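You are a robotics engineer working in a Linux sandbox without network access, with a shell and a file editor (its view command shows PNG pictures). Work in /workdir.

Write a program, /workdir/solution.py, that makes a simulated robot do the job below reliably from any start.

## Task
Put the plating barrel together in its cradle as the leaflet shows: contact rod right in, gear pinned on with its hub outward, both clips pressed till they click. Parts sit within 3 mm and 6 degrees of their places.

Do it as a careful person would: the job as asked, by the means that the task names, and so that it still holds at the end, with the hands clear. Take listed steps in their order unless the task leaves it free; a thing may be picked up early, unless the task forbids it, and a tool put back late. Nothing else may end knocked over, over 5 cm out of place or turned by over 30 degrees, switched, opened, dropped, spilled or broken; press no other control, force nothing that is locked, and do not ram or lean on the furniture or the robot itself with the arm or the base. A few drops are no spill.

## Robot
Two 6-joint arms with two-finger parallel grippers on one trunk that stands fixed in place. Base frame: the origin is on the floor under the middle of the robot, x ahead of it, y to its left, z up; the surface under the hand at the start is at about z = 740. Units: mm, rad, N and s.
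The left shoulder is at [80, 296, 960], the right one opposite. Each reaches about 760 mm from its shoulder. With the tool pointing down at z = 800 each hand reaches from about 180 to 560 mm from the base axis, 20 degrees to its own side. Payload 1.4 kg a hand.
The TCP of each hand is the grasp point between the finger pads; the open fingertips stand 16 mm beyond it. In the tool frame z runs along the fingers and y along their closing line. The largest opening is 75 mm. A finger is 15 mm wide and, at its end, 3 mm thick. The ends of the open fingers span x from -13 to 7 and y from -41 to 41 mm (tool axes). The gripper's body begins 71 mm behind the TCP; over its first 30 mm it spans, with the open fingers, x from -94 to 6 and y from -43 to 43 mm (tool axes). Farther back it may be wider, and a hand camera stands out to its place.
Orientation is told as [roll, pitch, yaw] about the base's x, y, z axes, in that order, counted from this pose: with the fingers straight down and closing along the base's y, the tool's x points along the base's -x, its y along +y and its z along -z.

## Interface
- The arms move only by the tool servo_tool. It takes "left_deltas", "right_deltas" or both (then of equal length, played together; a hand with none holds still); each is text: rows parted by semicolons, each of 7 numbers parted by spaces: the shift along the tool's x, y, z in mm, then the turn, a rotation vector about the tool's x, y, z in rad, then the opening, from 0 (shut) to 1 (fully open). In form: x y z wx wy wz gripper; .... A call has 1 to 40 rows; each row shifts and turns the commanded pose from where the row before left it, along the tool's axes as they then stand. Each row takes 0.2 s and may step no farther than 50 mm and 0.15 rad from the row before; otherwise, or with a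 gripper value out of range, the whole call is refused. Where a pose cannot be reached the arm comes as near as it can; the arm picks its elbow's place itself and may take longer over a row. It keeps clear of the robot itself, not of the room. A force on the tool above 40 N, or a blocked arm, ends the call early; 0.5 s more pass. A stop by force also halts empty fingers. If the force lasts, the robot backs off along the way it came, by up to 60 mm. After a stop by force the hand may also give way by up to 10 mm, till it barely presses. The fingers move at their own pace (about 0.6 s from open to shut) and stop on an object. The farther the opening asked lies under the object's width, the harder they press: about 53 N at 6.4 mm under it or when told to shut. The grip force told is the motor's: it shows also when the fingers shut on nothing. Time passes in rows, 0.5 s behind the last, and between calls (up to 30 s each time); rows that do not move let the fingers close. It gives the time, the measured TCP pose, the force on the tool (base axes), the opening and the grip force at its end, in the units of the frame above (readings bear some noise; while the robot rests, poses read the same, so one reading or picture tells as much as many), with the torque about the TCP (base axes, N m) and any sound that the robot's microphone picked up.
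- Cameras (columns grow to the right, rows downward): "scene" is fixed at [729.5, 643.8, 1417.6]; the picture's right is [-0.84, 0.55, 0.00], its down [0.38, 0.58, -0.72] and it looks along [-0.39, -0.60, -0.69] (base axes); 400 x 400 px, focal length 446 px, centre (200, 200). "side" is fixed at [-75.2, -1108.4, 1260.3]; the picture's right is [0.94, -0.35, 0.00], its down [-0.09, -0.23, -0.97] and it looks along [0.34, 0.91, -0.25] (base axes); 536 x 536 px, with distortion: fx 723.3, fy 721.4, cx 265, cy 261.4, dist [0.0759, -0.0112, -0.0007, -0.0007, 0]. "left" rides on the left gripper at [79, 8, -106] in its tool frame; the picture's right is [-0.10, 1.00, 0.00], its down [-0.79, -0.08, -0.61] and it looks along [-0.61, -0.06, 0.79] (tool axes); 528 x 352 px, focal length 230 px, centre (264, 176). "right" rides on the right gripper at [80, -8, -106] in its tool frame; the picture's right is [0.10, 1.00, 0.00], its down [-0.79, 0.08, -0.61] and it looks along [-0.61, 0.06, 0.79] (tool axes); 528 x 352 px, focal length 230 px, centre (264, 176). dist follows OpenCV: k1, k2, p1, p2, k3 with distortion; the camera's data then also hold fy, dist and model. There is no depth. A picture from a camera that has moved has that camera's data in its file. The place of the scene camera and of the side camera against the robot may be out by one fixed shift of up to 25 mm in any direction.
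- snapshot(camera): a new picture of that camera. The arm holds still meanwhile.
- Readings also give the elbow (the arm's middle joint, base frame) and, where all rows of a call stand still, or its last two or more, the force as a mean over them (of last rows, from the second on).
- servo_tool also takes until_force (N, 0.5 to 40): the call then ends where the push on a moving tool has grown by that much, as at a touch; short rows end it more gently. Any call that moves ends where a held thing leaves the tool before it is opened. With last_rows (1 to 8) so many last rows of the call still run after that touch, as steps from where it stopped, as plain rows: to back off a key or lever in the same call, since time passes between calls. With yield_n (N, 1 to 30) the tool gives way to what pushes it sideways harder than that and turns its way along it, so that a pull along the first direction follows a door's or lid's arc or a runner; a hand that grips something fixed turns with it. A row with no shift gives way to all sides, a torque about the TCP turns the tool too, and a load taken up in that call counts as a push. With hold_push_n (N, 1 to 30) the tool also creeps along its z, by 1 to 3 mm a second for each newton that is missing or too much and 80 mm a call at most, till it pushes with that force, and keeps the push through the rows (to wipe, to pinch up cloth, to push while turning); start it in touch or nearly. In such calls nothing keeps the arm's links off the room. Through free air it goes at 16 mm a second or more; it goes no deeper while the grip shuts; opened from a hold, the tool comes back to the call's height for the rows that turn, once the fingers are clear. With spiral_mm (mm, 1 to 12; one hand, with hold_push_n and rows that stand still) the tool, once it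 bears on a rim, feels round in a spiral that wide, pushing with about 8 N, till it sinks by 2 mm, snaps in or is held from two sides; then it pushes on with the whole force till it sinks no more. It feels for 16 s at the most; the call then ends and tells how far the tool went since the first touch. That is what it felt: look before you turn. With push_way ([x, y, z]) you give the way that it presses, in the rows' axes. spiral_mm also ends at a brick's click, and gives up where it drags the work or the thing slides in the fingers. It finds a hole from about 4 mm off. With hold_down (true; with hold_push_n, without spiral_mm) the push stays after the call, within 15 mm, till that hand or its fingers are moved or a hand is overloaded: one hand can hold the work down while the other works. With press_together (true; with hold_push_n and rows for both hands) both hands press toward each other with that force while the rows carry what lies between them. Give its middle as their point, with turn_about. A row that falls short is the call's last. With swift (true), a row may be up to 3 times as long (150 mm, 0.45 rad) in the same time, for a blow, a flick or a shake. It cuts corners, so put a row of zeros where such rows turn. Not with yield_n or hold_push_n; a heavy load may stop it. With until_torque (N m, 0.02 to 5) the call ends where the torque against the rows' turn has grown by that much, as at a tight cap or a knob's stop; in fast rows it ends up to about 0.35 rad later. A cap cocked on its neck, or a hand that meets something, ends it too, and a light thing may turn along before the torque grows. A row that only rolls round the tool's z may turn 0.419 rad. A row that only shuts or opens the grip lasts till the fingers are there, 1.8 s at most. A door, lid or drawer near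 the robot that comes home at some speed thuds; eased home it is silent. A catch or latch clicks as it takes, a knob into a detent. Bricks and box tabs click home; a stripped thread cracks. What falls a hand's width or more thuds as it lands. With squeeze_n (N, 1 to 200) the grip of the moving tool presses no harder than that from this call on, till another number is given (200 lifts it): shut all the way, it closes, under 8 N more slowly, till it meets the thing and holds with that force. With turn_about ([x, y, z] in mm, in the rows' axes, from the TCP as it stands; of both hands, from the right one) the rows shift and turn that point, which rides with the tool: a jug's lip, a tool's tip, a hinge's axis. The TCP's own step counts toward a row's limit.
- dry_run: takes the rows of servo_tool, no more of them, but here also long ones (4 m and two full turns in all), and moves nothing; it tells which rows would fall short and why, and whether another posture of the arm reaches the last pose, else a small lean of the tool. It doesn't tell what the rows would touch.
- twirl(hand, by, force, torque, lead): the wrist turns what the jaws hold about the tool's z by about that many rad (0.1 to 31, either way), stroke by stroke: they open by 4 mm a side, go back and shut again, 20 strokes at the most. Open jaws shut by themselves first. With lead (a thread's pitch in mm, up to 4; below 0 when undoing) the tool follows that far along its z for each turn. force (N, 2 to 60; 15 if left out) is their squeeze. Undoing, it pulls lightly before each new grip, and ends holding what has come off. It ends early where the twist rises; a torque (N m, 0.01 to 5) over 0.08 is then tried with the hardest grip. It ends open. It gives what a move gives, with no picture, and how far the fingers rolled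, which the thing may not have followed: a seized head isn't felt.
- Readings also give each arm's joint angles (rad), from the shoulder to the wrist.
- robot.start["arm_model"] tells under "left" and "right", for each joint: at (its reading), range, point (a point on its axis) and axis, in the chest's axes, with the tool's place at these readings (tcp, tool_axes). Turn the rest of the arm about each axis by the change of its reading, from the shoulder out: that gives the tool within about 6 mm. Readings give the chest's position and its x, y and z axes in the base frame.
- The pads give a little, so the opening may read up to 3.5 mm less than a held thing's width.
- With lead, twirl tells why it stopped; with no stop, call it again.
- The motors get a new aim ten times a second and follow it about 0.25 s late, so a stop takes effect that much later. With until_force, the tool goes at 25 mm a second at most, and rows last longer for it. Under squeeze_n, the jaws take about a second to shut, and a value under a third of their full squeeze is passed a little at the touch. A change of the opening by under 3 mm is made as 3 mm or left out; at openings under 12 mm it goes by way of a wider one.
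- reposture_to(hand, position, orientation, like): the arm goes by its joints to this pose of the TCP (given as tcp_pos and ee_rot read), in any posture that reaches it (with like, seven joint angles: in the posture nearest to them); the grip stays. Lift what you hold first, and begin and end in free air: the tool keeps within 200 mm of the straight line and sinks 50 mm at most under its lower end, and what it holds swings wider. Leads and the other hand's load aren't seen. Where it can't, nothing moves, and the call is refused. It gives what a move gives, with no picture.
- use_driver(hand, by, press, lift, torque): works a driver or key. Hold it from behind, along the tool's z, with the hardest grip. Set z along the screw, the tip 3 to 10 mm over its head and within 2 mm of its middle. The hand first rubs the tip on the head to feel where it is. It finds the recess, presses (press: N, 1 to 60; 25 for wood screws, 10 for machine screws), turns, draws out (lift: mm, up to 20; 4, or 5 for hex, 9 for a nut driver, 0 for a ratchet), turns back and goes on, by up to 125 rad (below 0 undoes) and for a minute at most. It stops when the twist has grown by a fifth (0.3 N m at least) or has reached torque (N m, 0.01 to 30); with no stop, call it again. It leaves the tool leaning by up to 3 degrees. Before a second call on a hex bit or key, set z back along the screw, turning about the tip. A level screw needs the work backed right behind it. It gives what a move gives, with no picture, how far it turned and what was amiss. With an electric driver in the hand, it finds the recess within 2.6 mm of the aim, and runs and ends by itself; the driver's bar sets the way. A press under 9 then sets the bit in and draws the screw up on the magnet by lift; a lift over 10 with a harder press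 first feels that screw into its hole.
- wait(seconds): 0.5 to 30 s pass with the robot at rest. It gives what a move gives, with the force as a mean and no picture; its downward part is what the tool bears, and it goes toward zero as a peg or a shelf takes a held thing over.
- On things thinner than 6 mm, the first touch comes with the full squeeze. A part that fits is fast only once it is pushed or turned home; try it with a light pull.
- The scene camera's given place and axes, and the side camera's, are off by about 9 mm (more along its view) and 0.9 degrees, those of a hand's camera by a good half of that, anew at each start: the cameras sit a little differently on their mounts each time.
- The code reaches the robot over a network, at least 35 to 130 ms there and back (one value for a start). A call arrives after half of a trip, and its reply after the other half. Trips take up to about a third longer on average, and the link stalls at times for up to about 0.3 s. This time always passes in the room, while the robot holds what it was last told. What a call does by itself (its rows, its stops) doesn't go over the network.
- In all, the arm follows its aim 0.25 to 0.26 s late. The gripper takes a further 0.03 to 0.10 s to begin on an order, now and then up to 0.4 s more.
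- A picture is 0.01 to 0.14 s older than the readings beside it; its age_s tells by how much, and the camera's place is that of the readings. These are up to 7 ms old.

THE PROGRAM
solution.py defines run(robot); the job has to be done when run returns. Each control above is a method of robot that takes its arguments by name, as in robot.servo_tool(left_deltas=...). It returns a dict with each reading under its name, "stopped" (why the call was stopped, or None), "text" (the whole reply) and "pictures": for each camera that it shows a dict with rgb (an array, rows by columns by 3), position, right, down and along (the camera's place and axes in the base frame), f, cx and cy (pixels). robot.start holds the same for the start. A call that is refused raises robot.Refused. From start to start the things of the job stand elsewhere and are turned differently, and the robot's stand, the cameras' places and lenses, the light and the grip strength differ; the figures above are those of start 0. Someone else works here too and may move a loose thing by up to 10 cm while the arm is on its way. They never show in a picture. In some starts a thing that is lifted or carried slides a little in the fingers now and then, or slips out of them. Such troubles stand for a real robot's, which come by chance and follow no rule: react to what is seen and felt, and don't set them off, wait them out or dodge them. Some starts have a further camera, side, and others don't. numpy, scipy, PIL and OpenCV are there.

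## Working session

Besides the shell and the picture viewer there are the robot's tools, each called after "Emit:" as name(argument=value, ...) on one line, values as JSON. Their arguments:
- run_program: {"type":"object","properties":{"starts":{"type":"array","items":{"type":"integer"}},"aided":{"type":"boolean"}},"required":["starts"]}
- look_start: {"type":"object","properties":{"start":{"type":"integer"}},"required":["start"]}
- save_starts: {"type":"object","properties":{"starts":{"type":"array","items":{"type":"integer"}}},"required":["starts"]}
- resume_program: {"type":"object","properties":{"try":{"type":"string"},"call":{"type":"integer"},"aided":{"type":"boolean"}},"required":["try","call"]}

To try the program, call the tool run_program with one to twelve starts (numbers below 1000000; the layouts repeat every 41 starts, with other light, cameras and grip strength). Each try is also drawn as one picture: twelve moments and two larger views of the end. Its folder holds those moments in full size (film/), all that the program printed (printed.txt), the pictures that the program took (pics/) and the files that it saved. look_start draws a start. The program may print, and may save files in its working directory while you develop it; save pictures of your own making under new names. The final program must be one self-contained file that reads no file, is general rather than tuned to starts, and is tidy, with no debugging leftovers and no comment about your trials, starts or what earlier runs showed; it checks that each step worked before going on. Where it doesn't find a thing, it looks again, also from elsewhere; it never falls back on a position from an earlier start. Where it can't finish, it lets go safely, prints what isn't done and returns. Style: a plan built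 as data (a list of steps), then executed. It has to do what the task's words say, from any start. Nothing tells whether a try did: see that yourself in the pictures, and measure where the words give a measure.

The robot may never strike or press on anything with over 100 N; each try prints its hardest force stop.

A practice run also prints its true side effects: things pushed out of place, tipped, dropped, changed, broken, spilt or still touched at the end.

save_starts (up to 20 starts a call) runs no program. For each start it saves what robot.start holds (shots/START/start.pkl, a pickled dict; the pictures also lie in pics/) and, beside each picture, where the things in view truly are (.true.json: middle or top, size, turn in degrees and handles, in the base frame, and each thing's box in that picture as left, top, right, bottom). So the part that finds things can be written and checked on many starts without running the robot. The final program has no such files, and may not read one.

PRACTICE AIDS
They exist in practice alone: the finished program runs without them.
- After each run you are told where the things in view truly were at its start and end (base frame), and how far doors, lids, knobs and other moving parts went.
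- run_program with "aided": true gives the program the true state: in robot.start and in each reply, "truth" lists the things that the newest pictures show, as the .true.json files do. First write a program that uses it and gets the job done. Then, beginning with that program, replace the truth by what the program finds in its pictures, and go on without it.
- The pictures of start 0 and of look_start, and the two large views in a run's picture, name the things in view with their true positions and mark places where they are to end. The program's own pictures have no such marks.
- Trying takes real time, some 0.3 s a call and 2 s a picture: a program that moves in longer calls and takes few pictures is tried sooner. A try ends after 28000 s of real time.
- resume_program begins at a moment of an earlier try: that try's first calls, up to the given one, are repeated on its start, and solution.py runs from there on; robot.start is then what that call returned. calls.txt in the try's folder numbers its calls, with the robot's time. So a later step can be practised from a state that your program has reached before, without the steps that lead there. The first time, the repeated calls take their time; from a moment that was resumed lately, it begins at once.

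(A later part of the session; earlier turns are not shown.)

```bash
cd /workdir; ls; ls runs | tail -30; wc -l src/*.py; free -m
```

```text
__pycache__
d5
d6
dev
pics
runs
shots
solution.py
src
start0
tab.py
v
017_start7
018_start10
018_start14
018_start2
018_start25
018_start7
020_start20
020_start22
020_start25
020_start28
021_start20
022_start20
023_start41
023_start45
023_start52
023_start53
023_start54
023_start56
023_start57
023_start58
023_start59
023_start61
024_start62
024_start64
024_start65
024_start68
024_start70
024_start71
024_start72
024_start73
   195 src/a_geometry.py
   259 src/b_vision.py
   135 src/c_arms.py
   142 src/d_shapes.py
   157 src/d_things.py
   177 src/e_motion.py
   143 src/f_sight.py
   292 src/g_look.py
   109 src/h_plan.py
   177 src/i_handle.py
   360 src/j_assemble.py
  2146 total
               total        used        free      shared  buff/cache   available
Mem:            3984         347        3505          13         369        3637
Swap:              0           0           0
```

```bash
cd /workdir; cat src/a_geometry.py src/b_vision.py src/c_arms.py
```

```text
import itertools
from contextlib import suppress
from dataclasses import dataclass
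from functools import lru_cache

import cv2
import numpy as np
from scipy.optimize import least_squares
from scipy.spatial import ConvexHull
from scipy.spatial.transform import Rotation

HANDS = ("left", "right")
DEG = np.pi / 180
EX, EY, EZ = np.eye(3)


# ---------------------------------------------------------------- geometry

def unit(v):
    v = np.asarray(v, float)
    return v / (np.linalg.norm(v, axis=-1, keepdims=True) + 1e-12)


def shift(x, y=None, z=None):
    p = np.asarray(x, float) if y is None else np.stack(np.broadcast_arrays(x, y, z), -1)
    M = np.tile(np.eye(4), p.shape[:-1] + (1, 1))
    M[..., :3, 3] = p
    return M


def spin(axis, angle):
    """The turn about axis 0, 1 or 2; like most helpers here it also takes whole arrays."""
    M = np.tile(np.eye(4), np.shape(angle) + (1, 1))
    i, j = (axis + 1) % 3, (axis + 2) % 3
    M[..., i, i] = M[..., j, j] = np.cos(angle)
    M[..., j, i] = np.sin(angle)
    M[..., i, j] = -M[..., j, i]
    return M


def frame(axes, origin):
    M = shift(origin)
    M[..., :3, :3] = Rotation.from_matrix(axes).as_matrix()
    return M


def sightline(ray):
    """A frame at the end of a ray, with its z along it."""
    across = unit(np.cross(EY, ray))
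    return frame(np.c_[across, np.cross(unit(ray), across), unit(ray)], ray)


def twist(x):
    x = np.asarray(x, float)
    M = shift(x[..., :3])
    M[..., :3, :3] = Rotation.from_rotvec(x[..., 3:]).as_matrix()
    return M


def untwist(M):
    return np.concatenate([M[..., :3, 3], Rotation.from_matrix(M[..., :3, :3]).as_rotvec()], -1)


def inv(M):
    out = np.zeros_like(M)
    out[..., :3, :3] = np.swapaxes(M[..., :3, :3], -1, -2)
    out[..., :3, 3:] = -out[..., :3, :3] @ M[..., :3, 3:]
    out[..., 3, 3] = 1
    return out


def put(M, points):
    return np.asarray(points, float) @ np.swapaxes(M[..., :3, :3], -1, -2) + (
        M[..., None, :3, 3] if M.ndim > 2 else M[:3, 3])


def gap(A, B):
    """Distance and angle between two poses."""
    chord = np.linalg.norm(A[..., :3, :3] - B[..., :3, :3], axis=(-1, -2))
    return np.linalg.norm(A[..., :3, 3] - B[..., :3, 3], axis=-1), 2 * np.arcsin(np.minimum(1, chord / np.sqrt(8)))


def between(A, B, steps):
    return A @ twist(np.outer(np.arange(1, steps + 1) / steps, untwist(inv(A) @ B)))


def combos(*values):
    return [np.ravel(g) for g in np.meshgrid(*values, indexing="ij")]


def circle(centre, axis, radius, n):
    axis = unit(axis)
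    u = unit(np.cross(axis, EZ if abs(axis[2]) < 0.9 else EX))
    t = np.arange(n) * 2 * np.pi / n
    return centre + radius * (np.outer(np.cos(t), u) + np.outer(np.sin(t), np.cross(axis, u)))


def corners(x, y, z):
    return np.array(list(itertools.product(x, y, z)), float)


def faces(points):
    planes = ConvexHull(points).equations
    return planes[np.unique(np.round(planes, 3), axis=0, return_index=True)[1]]


def bound(points):
    """The middle and the radius of a ball around the points."""
    middle = (points.min(0) + points.max(0)) / 2
    return np.r_[middle, np.linalg.norm(points - middle, axis=1).max()]


def sure(*deviations):
    return np.diag(1 / np.array(deviations, float) ** 2)


def turned(information, M):
    """What is known of a pose in an outer frame, told in the frame M."""
    R = np.kron(np.eye(2), M[:3, :3])
    R[:3, 3:] = np.cross(M[:3, 3], M[:3, :3].T).T
    return R.T @ information @ R


def chained(*informations):
    """What is known of a pose that suffers from all of these errors."""
    return np.linalg.inv(sum(np.linalg.inv(each + sure(99, 99, 99, 1, 1, 1)) for each in informations))


def doubt(information, point, way):
    """How far a point may be off across a way, given what is known of the frame that both are told in."""
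    spread = np.linalg.inv(turned(information, shift(point)))[:3, :3]
    return np.sqrt(np.trace(spread) - way @ spread @ way)


def about(point, M):
    """The move M, carried out about a point."""
    return shift(point) @ M @ shift(-np.asarray(point, float))


def spread_out(points, n):
    """n of the points, far from each other."""
    chosen, far = [], np.linalg.norm(points - points.mean(0), axis=1)
    for _ in range(n):
        chosen.append(points[far.argmax()])
        near = np.linalg.norm(points - chosen[-1], axis=1)
        far = near if len(chosen) == 1 else np.minimum(far, near)
    return np.array(chosen)


HERE = np.eye(4)
DOWN = spin(1, np.pi)
EXACT = sure(*[0.01] * 3, *[0.0001] * 3)


# ---------------------------------------------------------------- arm kinematics
# A posture: the shoulder's yaw, three pitches (shoulder, elbow, wrist), the wrist's side swing and its roll.

LOW = np.array([-2.55, -1.536, -1.536, -3.107, -1.536, -2.06])
HIGH = np.array([2.55, 2.059, 1.483, -0.035, 1.536, 2.06])
LINKS = shift([(0, 0, 0), (20, 0, 0), (0, 0, 264), (245, 0, 60), (0, 0, -74), (0, 0, 0)])
AXES = (2, 1, 1, 1, 0, 2)
STIFFNESS = np.array([400, 350, 350, 24, 24, 24]) * 1000    # N mm a radian
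FLANGE = DOWN @ shift(44, 0, 166.3)


def chain(base, posture):
    """The frames of the six joints and of the tool."""
    frames = [base]
    for k in range(6):
        frames.append(frames[-1] @ LINKS[k] @ spin(AXES[k], posture[..., k]))
    return frames[1:] + [frames[-1] @ FLANGE]


def solve(base, tool):
    """The posture for a tool pose, and by how many radians it stays inside the joints' ranges."""
    wrist = inv(base) @ tool @ inv(FLANGE)
    x, y, z = np.moveaxis(wrist[..., :3, 3], -1, 0)
    yaw = np.arctan2(y, x)
    R = spin(2, -yaw) @ wrist
    pitch = np.arctan2(R[..., 0, 2], R[..., 2, 2])
    swing = -np.arcsin(np.clip(R[..., 1, 2], -1, 1))
    roll = np.arctan2(R[..., 1, 0], R[..., 1, 1])
    out, up = np.hypot(x, y) - 20 + 74 * np.sin(pitch), z + 74 * np.cos(pitch)
    upper, fore = 264, np.hypot(245, 60)
    cosine = (out ** 2 + up ** 2 - upper ** 2 - fore ** 2) / (2 * upper * fore)
    bend = np.arccos(np.clip(cosine, -1, 1))
    shoulder = np.arctan2(out, up) - np.arctan2(fore * np.sin(bend), upper + fore * np.cos(bend))
    elbow = bend - np.arctan2(245, 60)
    posture = np.stack([yaw, shoulder, elbow, pitch - shoulder - elbow, swing, roll], -1)
    room = np.minimum(posture - LOW, HIGH - posture).min(-1)
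    return posture, np.minimum(room, 0.6 * (bend - 0.22))


def read_pose(reply, hand):
    return frame(Rotation.from_euler("xyz", reply[hand + "_ee_rot"]).as_matrix(), reply[hand + "_tcp_pos"]) @ DOWN
# ---------------------------------------------------------------- shapes, and fitting them to pictures

class Shape:
    """A thing as convex solids, with points along the edges that a camera can see."""

    def __init__(self, step):
        self.step = step
        self.points, self.tangents, self.weights = np.zeros((0, 3)), np.zeros((0, 3)), np.zeros(0)
        self.hulls, self.solids, self.rounds, self.bounds = [], [], [], np.zeros((0, 4))

    def add(self, points, tangents, weight):
        self.points = np.vstack([self.points, points])
        self.tangents = np.vstack([self.tangents, unit(tangents)])
        self.weights = np.r_[self.weights, np.full(len(points), weight)]

    def path(self, points, weight=1.0, shut=False):
        points = np.array(points, float)
        for a, b in zip(points, np.roll(points, -1, 0) if shut else points[1:]):
            length = np.linalg.norm(b - a)
            n = max(1, round((length - 2) / self.step))
            along = 0.5 + ((np.arange(n) + 0.5) / n - 0.5) * max(0, 1 - 2 / length)
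            self.add(a + np.outer(along, b - a), np.tile(b - a, (n, 1)), weight)

    def ring(self, centre, axis, radius, weight=1.0):
        points = circle(np.array(centre, float), axis, radius, max(8, round(6.3 * radius / self.step)))
        self.add(points, np.cross(axis, points - centre), weight)

    def solid(self, points):
        points = np.array(points, float)
        self.hulls.append(points)
        self.solids.append(faces(points))
        self.bounds = np.vstack([self.bounds, bound(points)])

    def prism(self, near, far, weight=1.0):
        self.solid(np.vstack([near, far]))
        if weight:
            self.path(near, weight, True)
            self.path(far, weight, True)
            for edge in zip(near, far):
                self.path(edge, weight)

    def box(self, x, y, z, weight=1.0):
        base = [(x[0], y[0]), (x[1], y[0]), (x[1], y[1]), (x[0], y[1])]
        self.prism([(*p, z[0]) for p in base], [(*p, z[1]) for p in base], weight)

    def soft_box(self, x, y, z, radius, weight=1.0):
        """A box with rounded edges, of which only the outline is trusted."""
        inner = corners(*[(low + radius, high - radius) for low, high in (x, y, z)])
        self.solid((inner[:, None] + radius * unit(corners(*[(-1, 0, 1)] * 3))).reshape(-1, 3))
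        self.rounds += [(a, b, (radius, radius), weight * 25 / np.linalg.norm(a - b))
                        for a, b in itertools.combinations(inner, 2) if (a != b).sum() == 1]

    def round(self, a, b, radii, rims=(1, 1), weight=1.0):
        a, b = np.array(a, float), np.array(b, float)
        self.solid(np.vstack([circle(a, b - a, radii[0], 16), circle(b, b - a, radii[1], 16)]))
        for centre, radius, rim in zip((a, b), radii, rims):
            if rim:
                self.ring(centre, b - a, radius, rim)
        if weight:
            self.rounds.append((a, b, radii, weight))

    def edges(self, eye):
        """The sharp edges, and the outlines of the round solids as seen from there."""
        points, tangents, weights = [self.points], [self.tangents], [self.weights]
        for a, b, (ra, rb), weight in self.rounds:
            axis = unit(b - a)
            toward = eye - a - axis * ((eye - a) @ axis)
            lean = min(0.99, (ra + rb) / 2 / (np.linalg.norm(toward) + 1e-9))
            n = max(2, round(np.linalg.norm(b - a) / self.step))
            for sign in (1, -1):
                out = lean * unit(toward) + sign * np.sqrt(1 - lean ** 2) * np.cross(axis, unit(toward))
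                side = b + rb * out - a - ra * out
                points.append(a + ra * out + np.outer((np.arange(n) + 0.5) / n, side))
                tangents.append(np.tile(unit(side), (n, 1)))
                weights.append(np.full(n, weight))
        return np.vstack(points), np.vstack(tangents), np.concatenate(weights)

    def hides(self, eye, points, grow=-0.15):
        hidden = np.zeros(len(points), bool)
        if not (len(points) and self.solids):
            return hidden
        target = bound(points)
        line, middles = target[:3] - eye, self.bounds[:, :3] - eye
        along = np.clip(middles @ line / (line @ line), 0, 1)
        near = np.linalg.norm(middles - np.outer(along, line), axis=1) < self.bounds[:, 3] + target[3] + 2 * abs(grow)
        for planes in itertools.compress(self.solids, near):
            slope = (points - eye) @ planes[:, :3].T
            at = (grow - planes[:, :3] @ eye - planes[:, 3]) / np.where(np.abs(slope) < 1e-9, 1e-9, slope)
            hidden |= np.where(slope < 0, at, 0).max(1) < np.where(slope >= 0, at, 1).min(1).clip(max=1)
        return hidden


class Lens:
    """What a hand camera would see. A view takes a shape into the camera's frame."""

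    def __init__(self, data):
        self.focal = data["f"]
        self.centre = np.array([data["cx"], data["cy"]]) - 0.5
        self.size = np.array(data["rgb"].shape[1::-1])

    def project(self, points):
        return points[..., :2] / np.maximum(points[..., 2:], 1) * self.focal + self.centre

    def rays(self, pixels):
        return np.c_[(pixels - self.centre) / self.focal, np.ones(len(pixels))]

    def open_to(self, points, covers):
        """Which points lie in the picture, clear of the covers: (shape, view, growth) each."""
        pixels = self.project(points)
        seen = (points[:, 2] > 15) & (pixels > 2).all(1) & (pixels < self.size - 3).all(1)
        for shape, view, grow in covers:
            back = inv(view)
            seen[seen] = ~shape.hides(back[:3, 3], put(back, points[seen]), grow)
        return seen

    def outline(self, shape, view, covers=()):
        """The edge points in sight, with their pixels, their normals in the picture and their weights."""
        points, tangents, weights = shape.edges(inv(view)[:3, 3])
        seen = self.open_to(put(view, points), [(shape, view, -0.15), *covers])
        points, pixels = points[seen], self.project(put(view, points[seen]))
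        run = self.project(put(view, points + tangents[seen])) - pixels
        spacing = np.minimum(1, np.linalg.norm(run, axis=1) * shape.step / 3)
        return points, pixels, unit(run[:, ::-1] * [-1, 1]), weights[seen] * spacing

    def slopes(self, view, points, normals):
        """How far edge points move along their normals as the shape shifts and turns in its own frame."""
        at = put(view, points)
        push = (self.focal / at[:, 2:] * np.c_[normals, -(normals * at[:, :2]).sum(1) / at[:, 2]]) @ view[:3, :3]
        return np.c_[push, np.cross(points, push)]


TINTS = {"red": lambda warm, sun: (warm > 0.3) & (warm > 1.6 * sun + 0.45),
         "yellow": lambda warm, sun: (sun > 0.3) & (sun > 1.3 * warm + 0.15),
         "green": lambda warm, sun: (warm < -0.18) & (sun > -0.07),
         "blue": lambda warm, sun: (warm < -0.1) & (sun < -0.1) & (warm + sun < -0.33),
         "grey": lambda warm, sun: (warm < 0.08) & (sun < 0.02),
         "cream": lambda warm, sun: (np.abs(warm) < 0.075) & (np.abs(sun - 0.02) < 0.09) & (sun > warm - 0.065)}


class Picture(Lens):
    """A picture and the maps made from it, of which only the latest are kept."""

    GAMMA = 2.4

    def __init__(self, data):
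        super().__init__(data)
        self.rgb = data["rgb"]

    def smoothed(self, blur):
        return cv2.GaussianBlur(self.rgb.astype(np.float32), (0, 0), blur)

    @property
    @lru_cache(10)
    def linear(self):
        return cv2.GaussianBlur((self.rgb.astype(np.float32) / 255 + 0.05) ** self.GAMMA, (0, 0), 0.6)

    @property
    @lru_cache(2)
    def chroma(self):
        red, green, blue = np.log(self.smoothed(0.7) + 8).transpose(2, 0, 1)
        return np.dstack([red - green, green - blue])

    @lru_cache(8)
    def tinted(self, tint, cast):
        """Where the picture has this tint; cast is the chroma that this camera gives the drum's cream."""
        return TINTS[tint](*(self.chroma - cast).transpose(2, 0, 1))

    def at(self, image, pixels):
        column, row = np.moveaxis(np.clip(np.round(pixels).astype(int), 0, self.size - 1), -1, 0)
        return image[row, column]

    @lru_cache(4)
    def edge_maps(self, spread):
        """For eight directions: how much of such an edge lies near each pixel."""
        smooth = self.smoothed(0.85)
        gain = 0.25 / np.sqrt(20 + smooth.mean(2, keepdims=True))
        gx, gy = cv2.Sobel(smooth, -1, 1, 0) * gain, cv2.Sobel(smooth, -1, 0, 1) * gain
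        xx, xy, yy = (gx * gx).sum(2), (gx * gy).sum(2), (gy * gy).sum(2)
        disc = cv2.getStructuringElement(cv2.MORPH_ELLIPSE, (2 * int(spread) + 1,) * 2)
        maps = []
        for angle in np.arange(8) * np.pi / 8:
            c, s = float(np.cos(angle)), float(np.sin(angle))
            power = c * c * xx + 2 * c * s * xy + s * s * yy
            edge = (power / (xx + yy + 1e-6)) ** 6 * power / (power + 3)
            maps.append((255 * cv2.GaussianBlur(cv2.dilate(edge, disc), (0, 0), 0.6 * spread)).round().astype(np.uint8))
        return np.array(maps)

    def agreement(self, pixels, normals, weights, spread):
        """How well each of many placings of an outline lies on the picture's edges."""
        direction = np.round(np.arctan2(normals[:, 1], normals[:, 0]) * 8 / np.pi).astype(int) % 8
        at = np.round(pixels).astype(int)
        inside = ((at >= 0) & (at < self.size)).all(-1)
        found = self.edge_maps(spread)[direction, at[..., 1] * inside, at[..., 0] * inside]
        return np.where(inside, found, 25).astype(np.float32) @ weights / (255 * weights.sum())

    def crossings(self, pixels, normals, reach):
        """The steps in colour along each normal: where they lie and how clear they are."""
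        along = np.arange(-reach - 1, reach + 1.01, 0.5)
        lines = pixels[:, None] + along[:, None] * normals[:, None]
        beside = (normals[:, ::-1] * [1, -1])[:, None]
        light = sum(cv2.remap(self.linear, (lines + k * beside).astype(np.float32), None, cv2.INTER_LINEAR,
                              borderMode=cv2.BORDER_REPLICATE) for k in (-1, 0, 1)) / 3
        step = np.linalg.norm(light[:, 2:] - light[:, :-2], axis=2)
        a, b, c = step[:, :-2], step[:, 1:-1], step[:, 2:]
        peak = (b > a) & (b >= c)
        shown = 255 * light ** (1 / self.GAMMA)
        height = peak * 0.6 * np.linalg.norm(shown[:, 4:] - shown[:, :-4], axis=2) / np.sqrt(8 + shown[:, 2:-2].mean(2))
        clear = height ** 2 / (height ** 2 + 1) * np.minimum(1, height / (0.5 * height.max(1, keepdims=True) + 1e-9))
        return along[2:-2] + 0.25 * peak * (a - c) / np.minimum(a - 2 * b + c, -1e-9), clear

    def search(self, shape, view, moves, covers=(), spread=1.5, keep=3):
        """The views that suit best among those made by these moves in the camera's frame."""
        points, _, normals, weights = self.outline(shape, view, covers)
        if len(points) < 6:
            return []
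        few = slice(None, None, 1 + len(points) // 160)
        points = put(view, points[few]).astype(np.float32)
        marks = np.concatenate([self.agreement(self.project(put(some, points)), normals[few], weights[few], spread)
                                for some in np.array_split(moves, 1 + len(moves) // 2000)])
        middles = self.project(put(moves, points.mean(0)[None])[:, 0])
        found = []
        for _ in range(keep):
            best = marks.argmax()
            found.append(moves[best] @ view)
            marks[np.abs(middles - middles[best]).max(1) < 2 * spread] = -1
        return found


class Fit:
    """A shape's view, fitted to the edges in a picture (or in a list of pictures that share it)."""

    SWELL = 0.3    # by so many pixels blur may swell a shape, which then seems nearer than it is

    def __init__(self, shape, pictures, covers, guess, expected, prior, blurs):
        self.pose, self.information, self.quality, self.amount = guess, np.zeros((6, 6)), 0.0, 0.0
        pictures = pictures if isinstance(pictures, list) else [pictures]
        for blur in blurs:
            points, pixels, normals, weights = pictures[0].outline(shape, self.pose, covers)
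            if len(points) < 6:
                self.quality = 0.0
                return
            found = [picture.crossings(pixels, normals, max(2.5, np.ceil(2 * blur))) for picture in pictures]
            places, clear = map(np.concatenate, zip(*found))
            slopes = np.tile(pictures[0].slopes(self.pose, points, normals), (len(pictures), 1))
            weights = np.tile(weights, len(pictures))
            off, move, rows = untwist(inv(expected) @ self.pose), np.zeros(6), np.arange(len(weights))
            ray = np.r_[unit(points.mean(0) - inv(self.pose)[:3, 3]), 0, 0, 0]
            haze = np.outer(ray, ray) * self.SWELL ** 2 * weights.sum() / (weights @ (slopes @ ray) ** 2 + 1e-9)
            for _ in range(3):
                match = clear / (1 + ((places - (slopes @ move)[:, None]) / blur) ** 2) ** 2
                best = match.argmax(1)
                trust = weights * match[rows, best] / (0.25 + blur ** 2 / 2)
                pulls = slopes.T * trust
                pulls = np.linalg.solve(np.eye(6) + pulls @ slopes @ haze, pulls)
                self.information = pulls @ slopes
                move = np.linalg.solve(self.information + prior, pulls @ places[rows, best] - prior @ off)
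            self.pose = self.pose @ twist(move)
            self.amount = weights.sum()
            self.quality = weights @ match[rows, best] / self.amount
# ---------------------------------------------------------------- the arms' bodies and their errors

def finger_points():
    """Points on one finger (y counts outward from its pad), each with the room it is given."""
    rows = []
    for z, back, thick, room in ((18, -8, 2.4, 0), (12, -13, 3.3, 0), (5, -19, 4.4, 0.5), (-3, -27, 5.5, 1),
                                 (-12, -35, 6.7, 1.5), (-22, -43, 11, 2.5), (-32, -53, 15.5, 3.5),
                                 (-44, -66, 21, 5), (-56, -84, 25, 6)):
        xs = np.linspace(6, back, 2 + int((6 - back) / (10 + 2 * room)))
        rows += [(x + 1.4, y, z - 1.8, room) for x in xs for y in (room, thick)]
    return np.array(rows)


FINGER = finger_points()
PALM = np.array([(x, y, -84, 19) for x in (-80, -56, -32, -8) for y in (-29, 0, 29)]
                + [(x, y, z, 6.6) for x in (-91, 3) for y in (-40, 0, 40) for z in (-71, -98)]
                + [(-44, 0, z, 36) for z in (-115, -140, -170, -195)] + [(-82, 0, -108, 17)]
                + [(87, y, -117, 20) for y in (-7, 7)] + [(x, 0, -119, 15.5) for x in (8, 32, 56)], float)
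LIMBS = {1: [(0, 0, z, 55) for z in (110, 160, 210, 264)],
         2: [(x, 0, 60, 48) for x in (0, 50, 100, 150, 200, 245)],
         3: [(0, 0, -30, 48), (62, 0, -74, 46)]}


def hand_balls(width):
    return np.vstack([PALM] + [FINGER * [1, s, 1, 1] + [0, s * width / 2, 0, 0] for s in (1, -1)])


def gravity_loads(base, posture):
    """About how far the arm's own weight bends each joint, or takes up its play, from -1 to 1."""
    frames = chain(base, posture)
    torques = np.zeros(np.shape(posture))
    for link, middle, weight in ((1, (0, 0, 150), 12), (2, (130, 0, 50), 10), (3, (20, 0, -60), 7), (5, (0, 0, -60), 8)):
        at = frames[link][..., :3, :3] @ np.array(middle, float) + frames[link][..., :3, 3]
        for k in range(1, link + 1):
            moment = np.cross(at - frames[k][..., :3, 3], [0, 0, -weight])
            torques[..., k] += (moment * frames[k][..., :3, AXES[k]]).sum(-1) / 1000
    return np.tanh(torques / [1, 20, 12, 0.3, 0.2, 1])


class Arm:
    """One arm: what it reads, what it was told, and where that truly puts its tool."""

    DOUBT = np.array([5, 3, 3, 0.005, 0.012, 0.003] + [0.04] * 6 + [1e-5, 0.02, 0.02, 0.005, 0.006, 1e-5])

    def __init__(self, hand, start):
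        self.hand = hand
        self.side = 1 if hand == "left" else -1
        axis = np.add(start["chest position"], start["arm_model"][hand]["point"][0])
        self.base = shift(axis[0], axis[1], start["chest position"][2])
        self.errors = np.zeros(18)
        self.mount = nominal_mount(self.side)
        self.cast = (0.03, 0.15)
        self.opening = 75.0
        self.thing = self.held = self.gripped = None
        self.way_out = None
        self.read(start)
        self.forget_command()
        self.park = np.array([0.45 * self.side, -0.35, -0.1, -0.95, 0, 0])

    def read(self, reply):
        self.posture = solve(self.base, read_pose(reply, self.hand))[0]
        self.width = reply[self.hand + "_gripper_width"]
        self.force = np.array(reply.get(self.hand + "_mean force", reply[self.hand + "_force"]))

    def forget_command(self):
        """told is the pose last commanded, aimed the posture meant by it, and trim the allowance for the joints' lag."""
        self.told, self.aimed, self.trim = chain(self.base, self.posture)[-1], self.posture, np.zeros(6)

    @property
    def emptied(self):
        """Whether the part that the hand should hold is gone."""
        return bool(self.thing) and self.width < min(5, self.gripped / 2)

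    @property
    def load(self):
        """Balls that fill what the hand holds, in the tool's frame."""
        if self.thing:
            return np.c_[put(self.held, self.thing.kind.balls[:, :3]), self.thing.kind.balls[:, 3]]

    def frames(self, posture, errors=None):
        """The true frames; the errors are those of the stand, of the joints' zeros and of the joints' give."""
        e = self.errors if errors is None else errors
        return chain(self.base @ twist(e[:6]), posture + e[6:12] + e[12:] * gravity_loads(self.base, posture))

    def tool(self):
        return self.frames(self.posture)[-1]

    def reach(self, tool):
        """The readings at which the tool truly has this pose, and their room to the joints' ends."""
        e = self.errors
        true, room = solve(self.base @ twist(e[:6]), tool)
        posture = true - e[6:12]
        posture = posture - e[12:] * gravity_loads(self.base, posture)
        return posture, np.minimum(room, np.minimum(posture - LOW, HIGH - posture).min(-1))

    def pressing(self, tool, point, force):
        """The posture to command, so that the soft joints bring just this force to bear at a point of the tool."""
        posture = self.reach(tool)[0]
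        torques = [np.cross(put(tool, point) - joint[:3, 3], force) @ joint[:3, axis]
                   for joint, axis in zip(self.frames(posture), AXES)]
        return posture + torques / STIFFNESS

    def balls(self, posture, width, load=None):
        """Balls that fill the arm, the hand and its load: middles and radii."""
        frames = self.frames(posture)
        groups = [(frames[k], np.array(rows, float)) for k, rows in LIMBS.items()]
        groups.append((frames[-1], np.vstack([hand_balls(width)] + ([] if load is None else [load]))))
        return (np.concatenate([put(M, rows[:, :3]) for M, rows in groups], -2),
                np.concatenate([rows[:, 3] for _, rows in groups]))


def clearance(middles, radii, obstacles, enough=60.0):
    """The least distance of each set of balls from obstacles: (shape, pose, growth) each."""
    points, radii = middles.reshape(-1, 3), np.broadcast_to(radii, middles.shape[:-1]).ravel()
    least = np.full(len(points), enough)
    for shape, pose, grow in obstacles:
        ball = bound(np.vstack(shape.hulls))
        near = np.flatnonzero(np.linalg.norm(points - put(pose, ball[:3]), axis=1) - radii < ball[3] + enough)
        for some in np.array_split(near, 1 + len(near) // 10000):
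            local = put(inv(pose), points[some]).T
            distance = np.min([(planes[:, :3] @ local + planes[:, 3:]).max(0) for planes in shape.solids], 0)
            least[some] = np.minimum(least[some], distance - radii[some] - grow)
    return least.reshape(middles.shape[:-1]).min(-1)


def clearance_at(poses, balls, obstacles, enough=60.0):
    """The same for one set of balls in each of many poses."""
    return np.concatenate([clearance(put(some, balls[:, :3]), balls[:, 3], obstacles, enough)
                           for some in np.array_split(poses, 1 + len(poses) // 400)])


def lowest(poses, balls):
    """The height of the lowest point of a set of balls in each of many poses."""
    return np.concatenate([(some[:, 2, :3] @ balls[:, :3].T - balls[:, 3]).min(1) + some[:, 2, 3]
                           for some in np.array_split(poses, 1 + len(poses) // 2000)])
```

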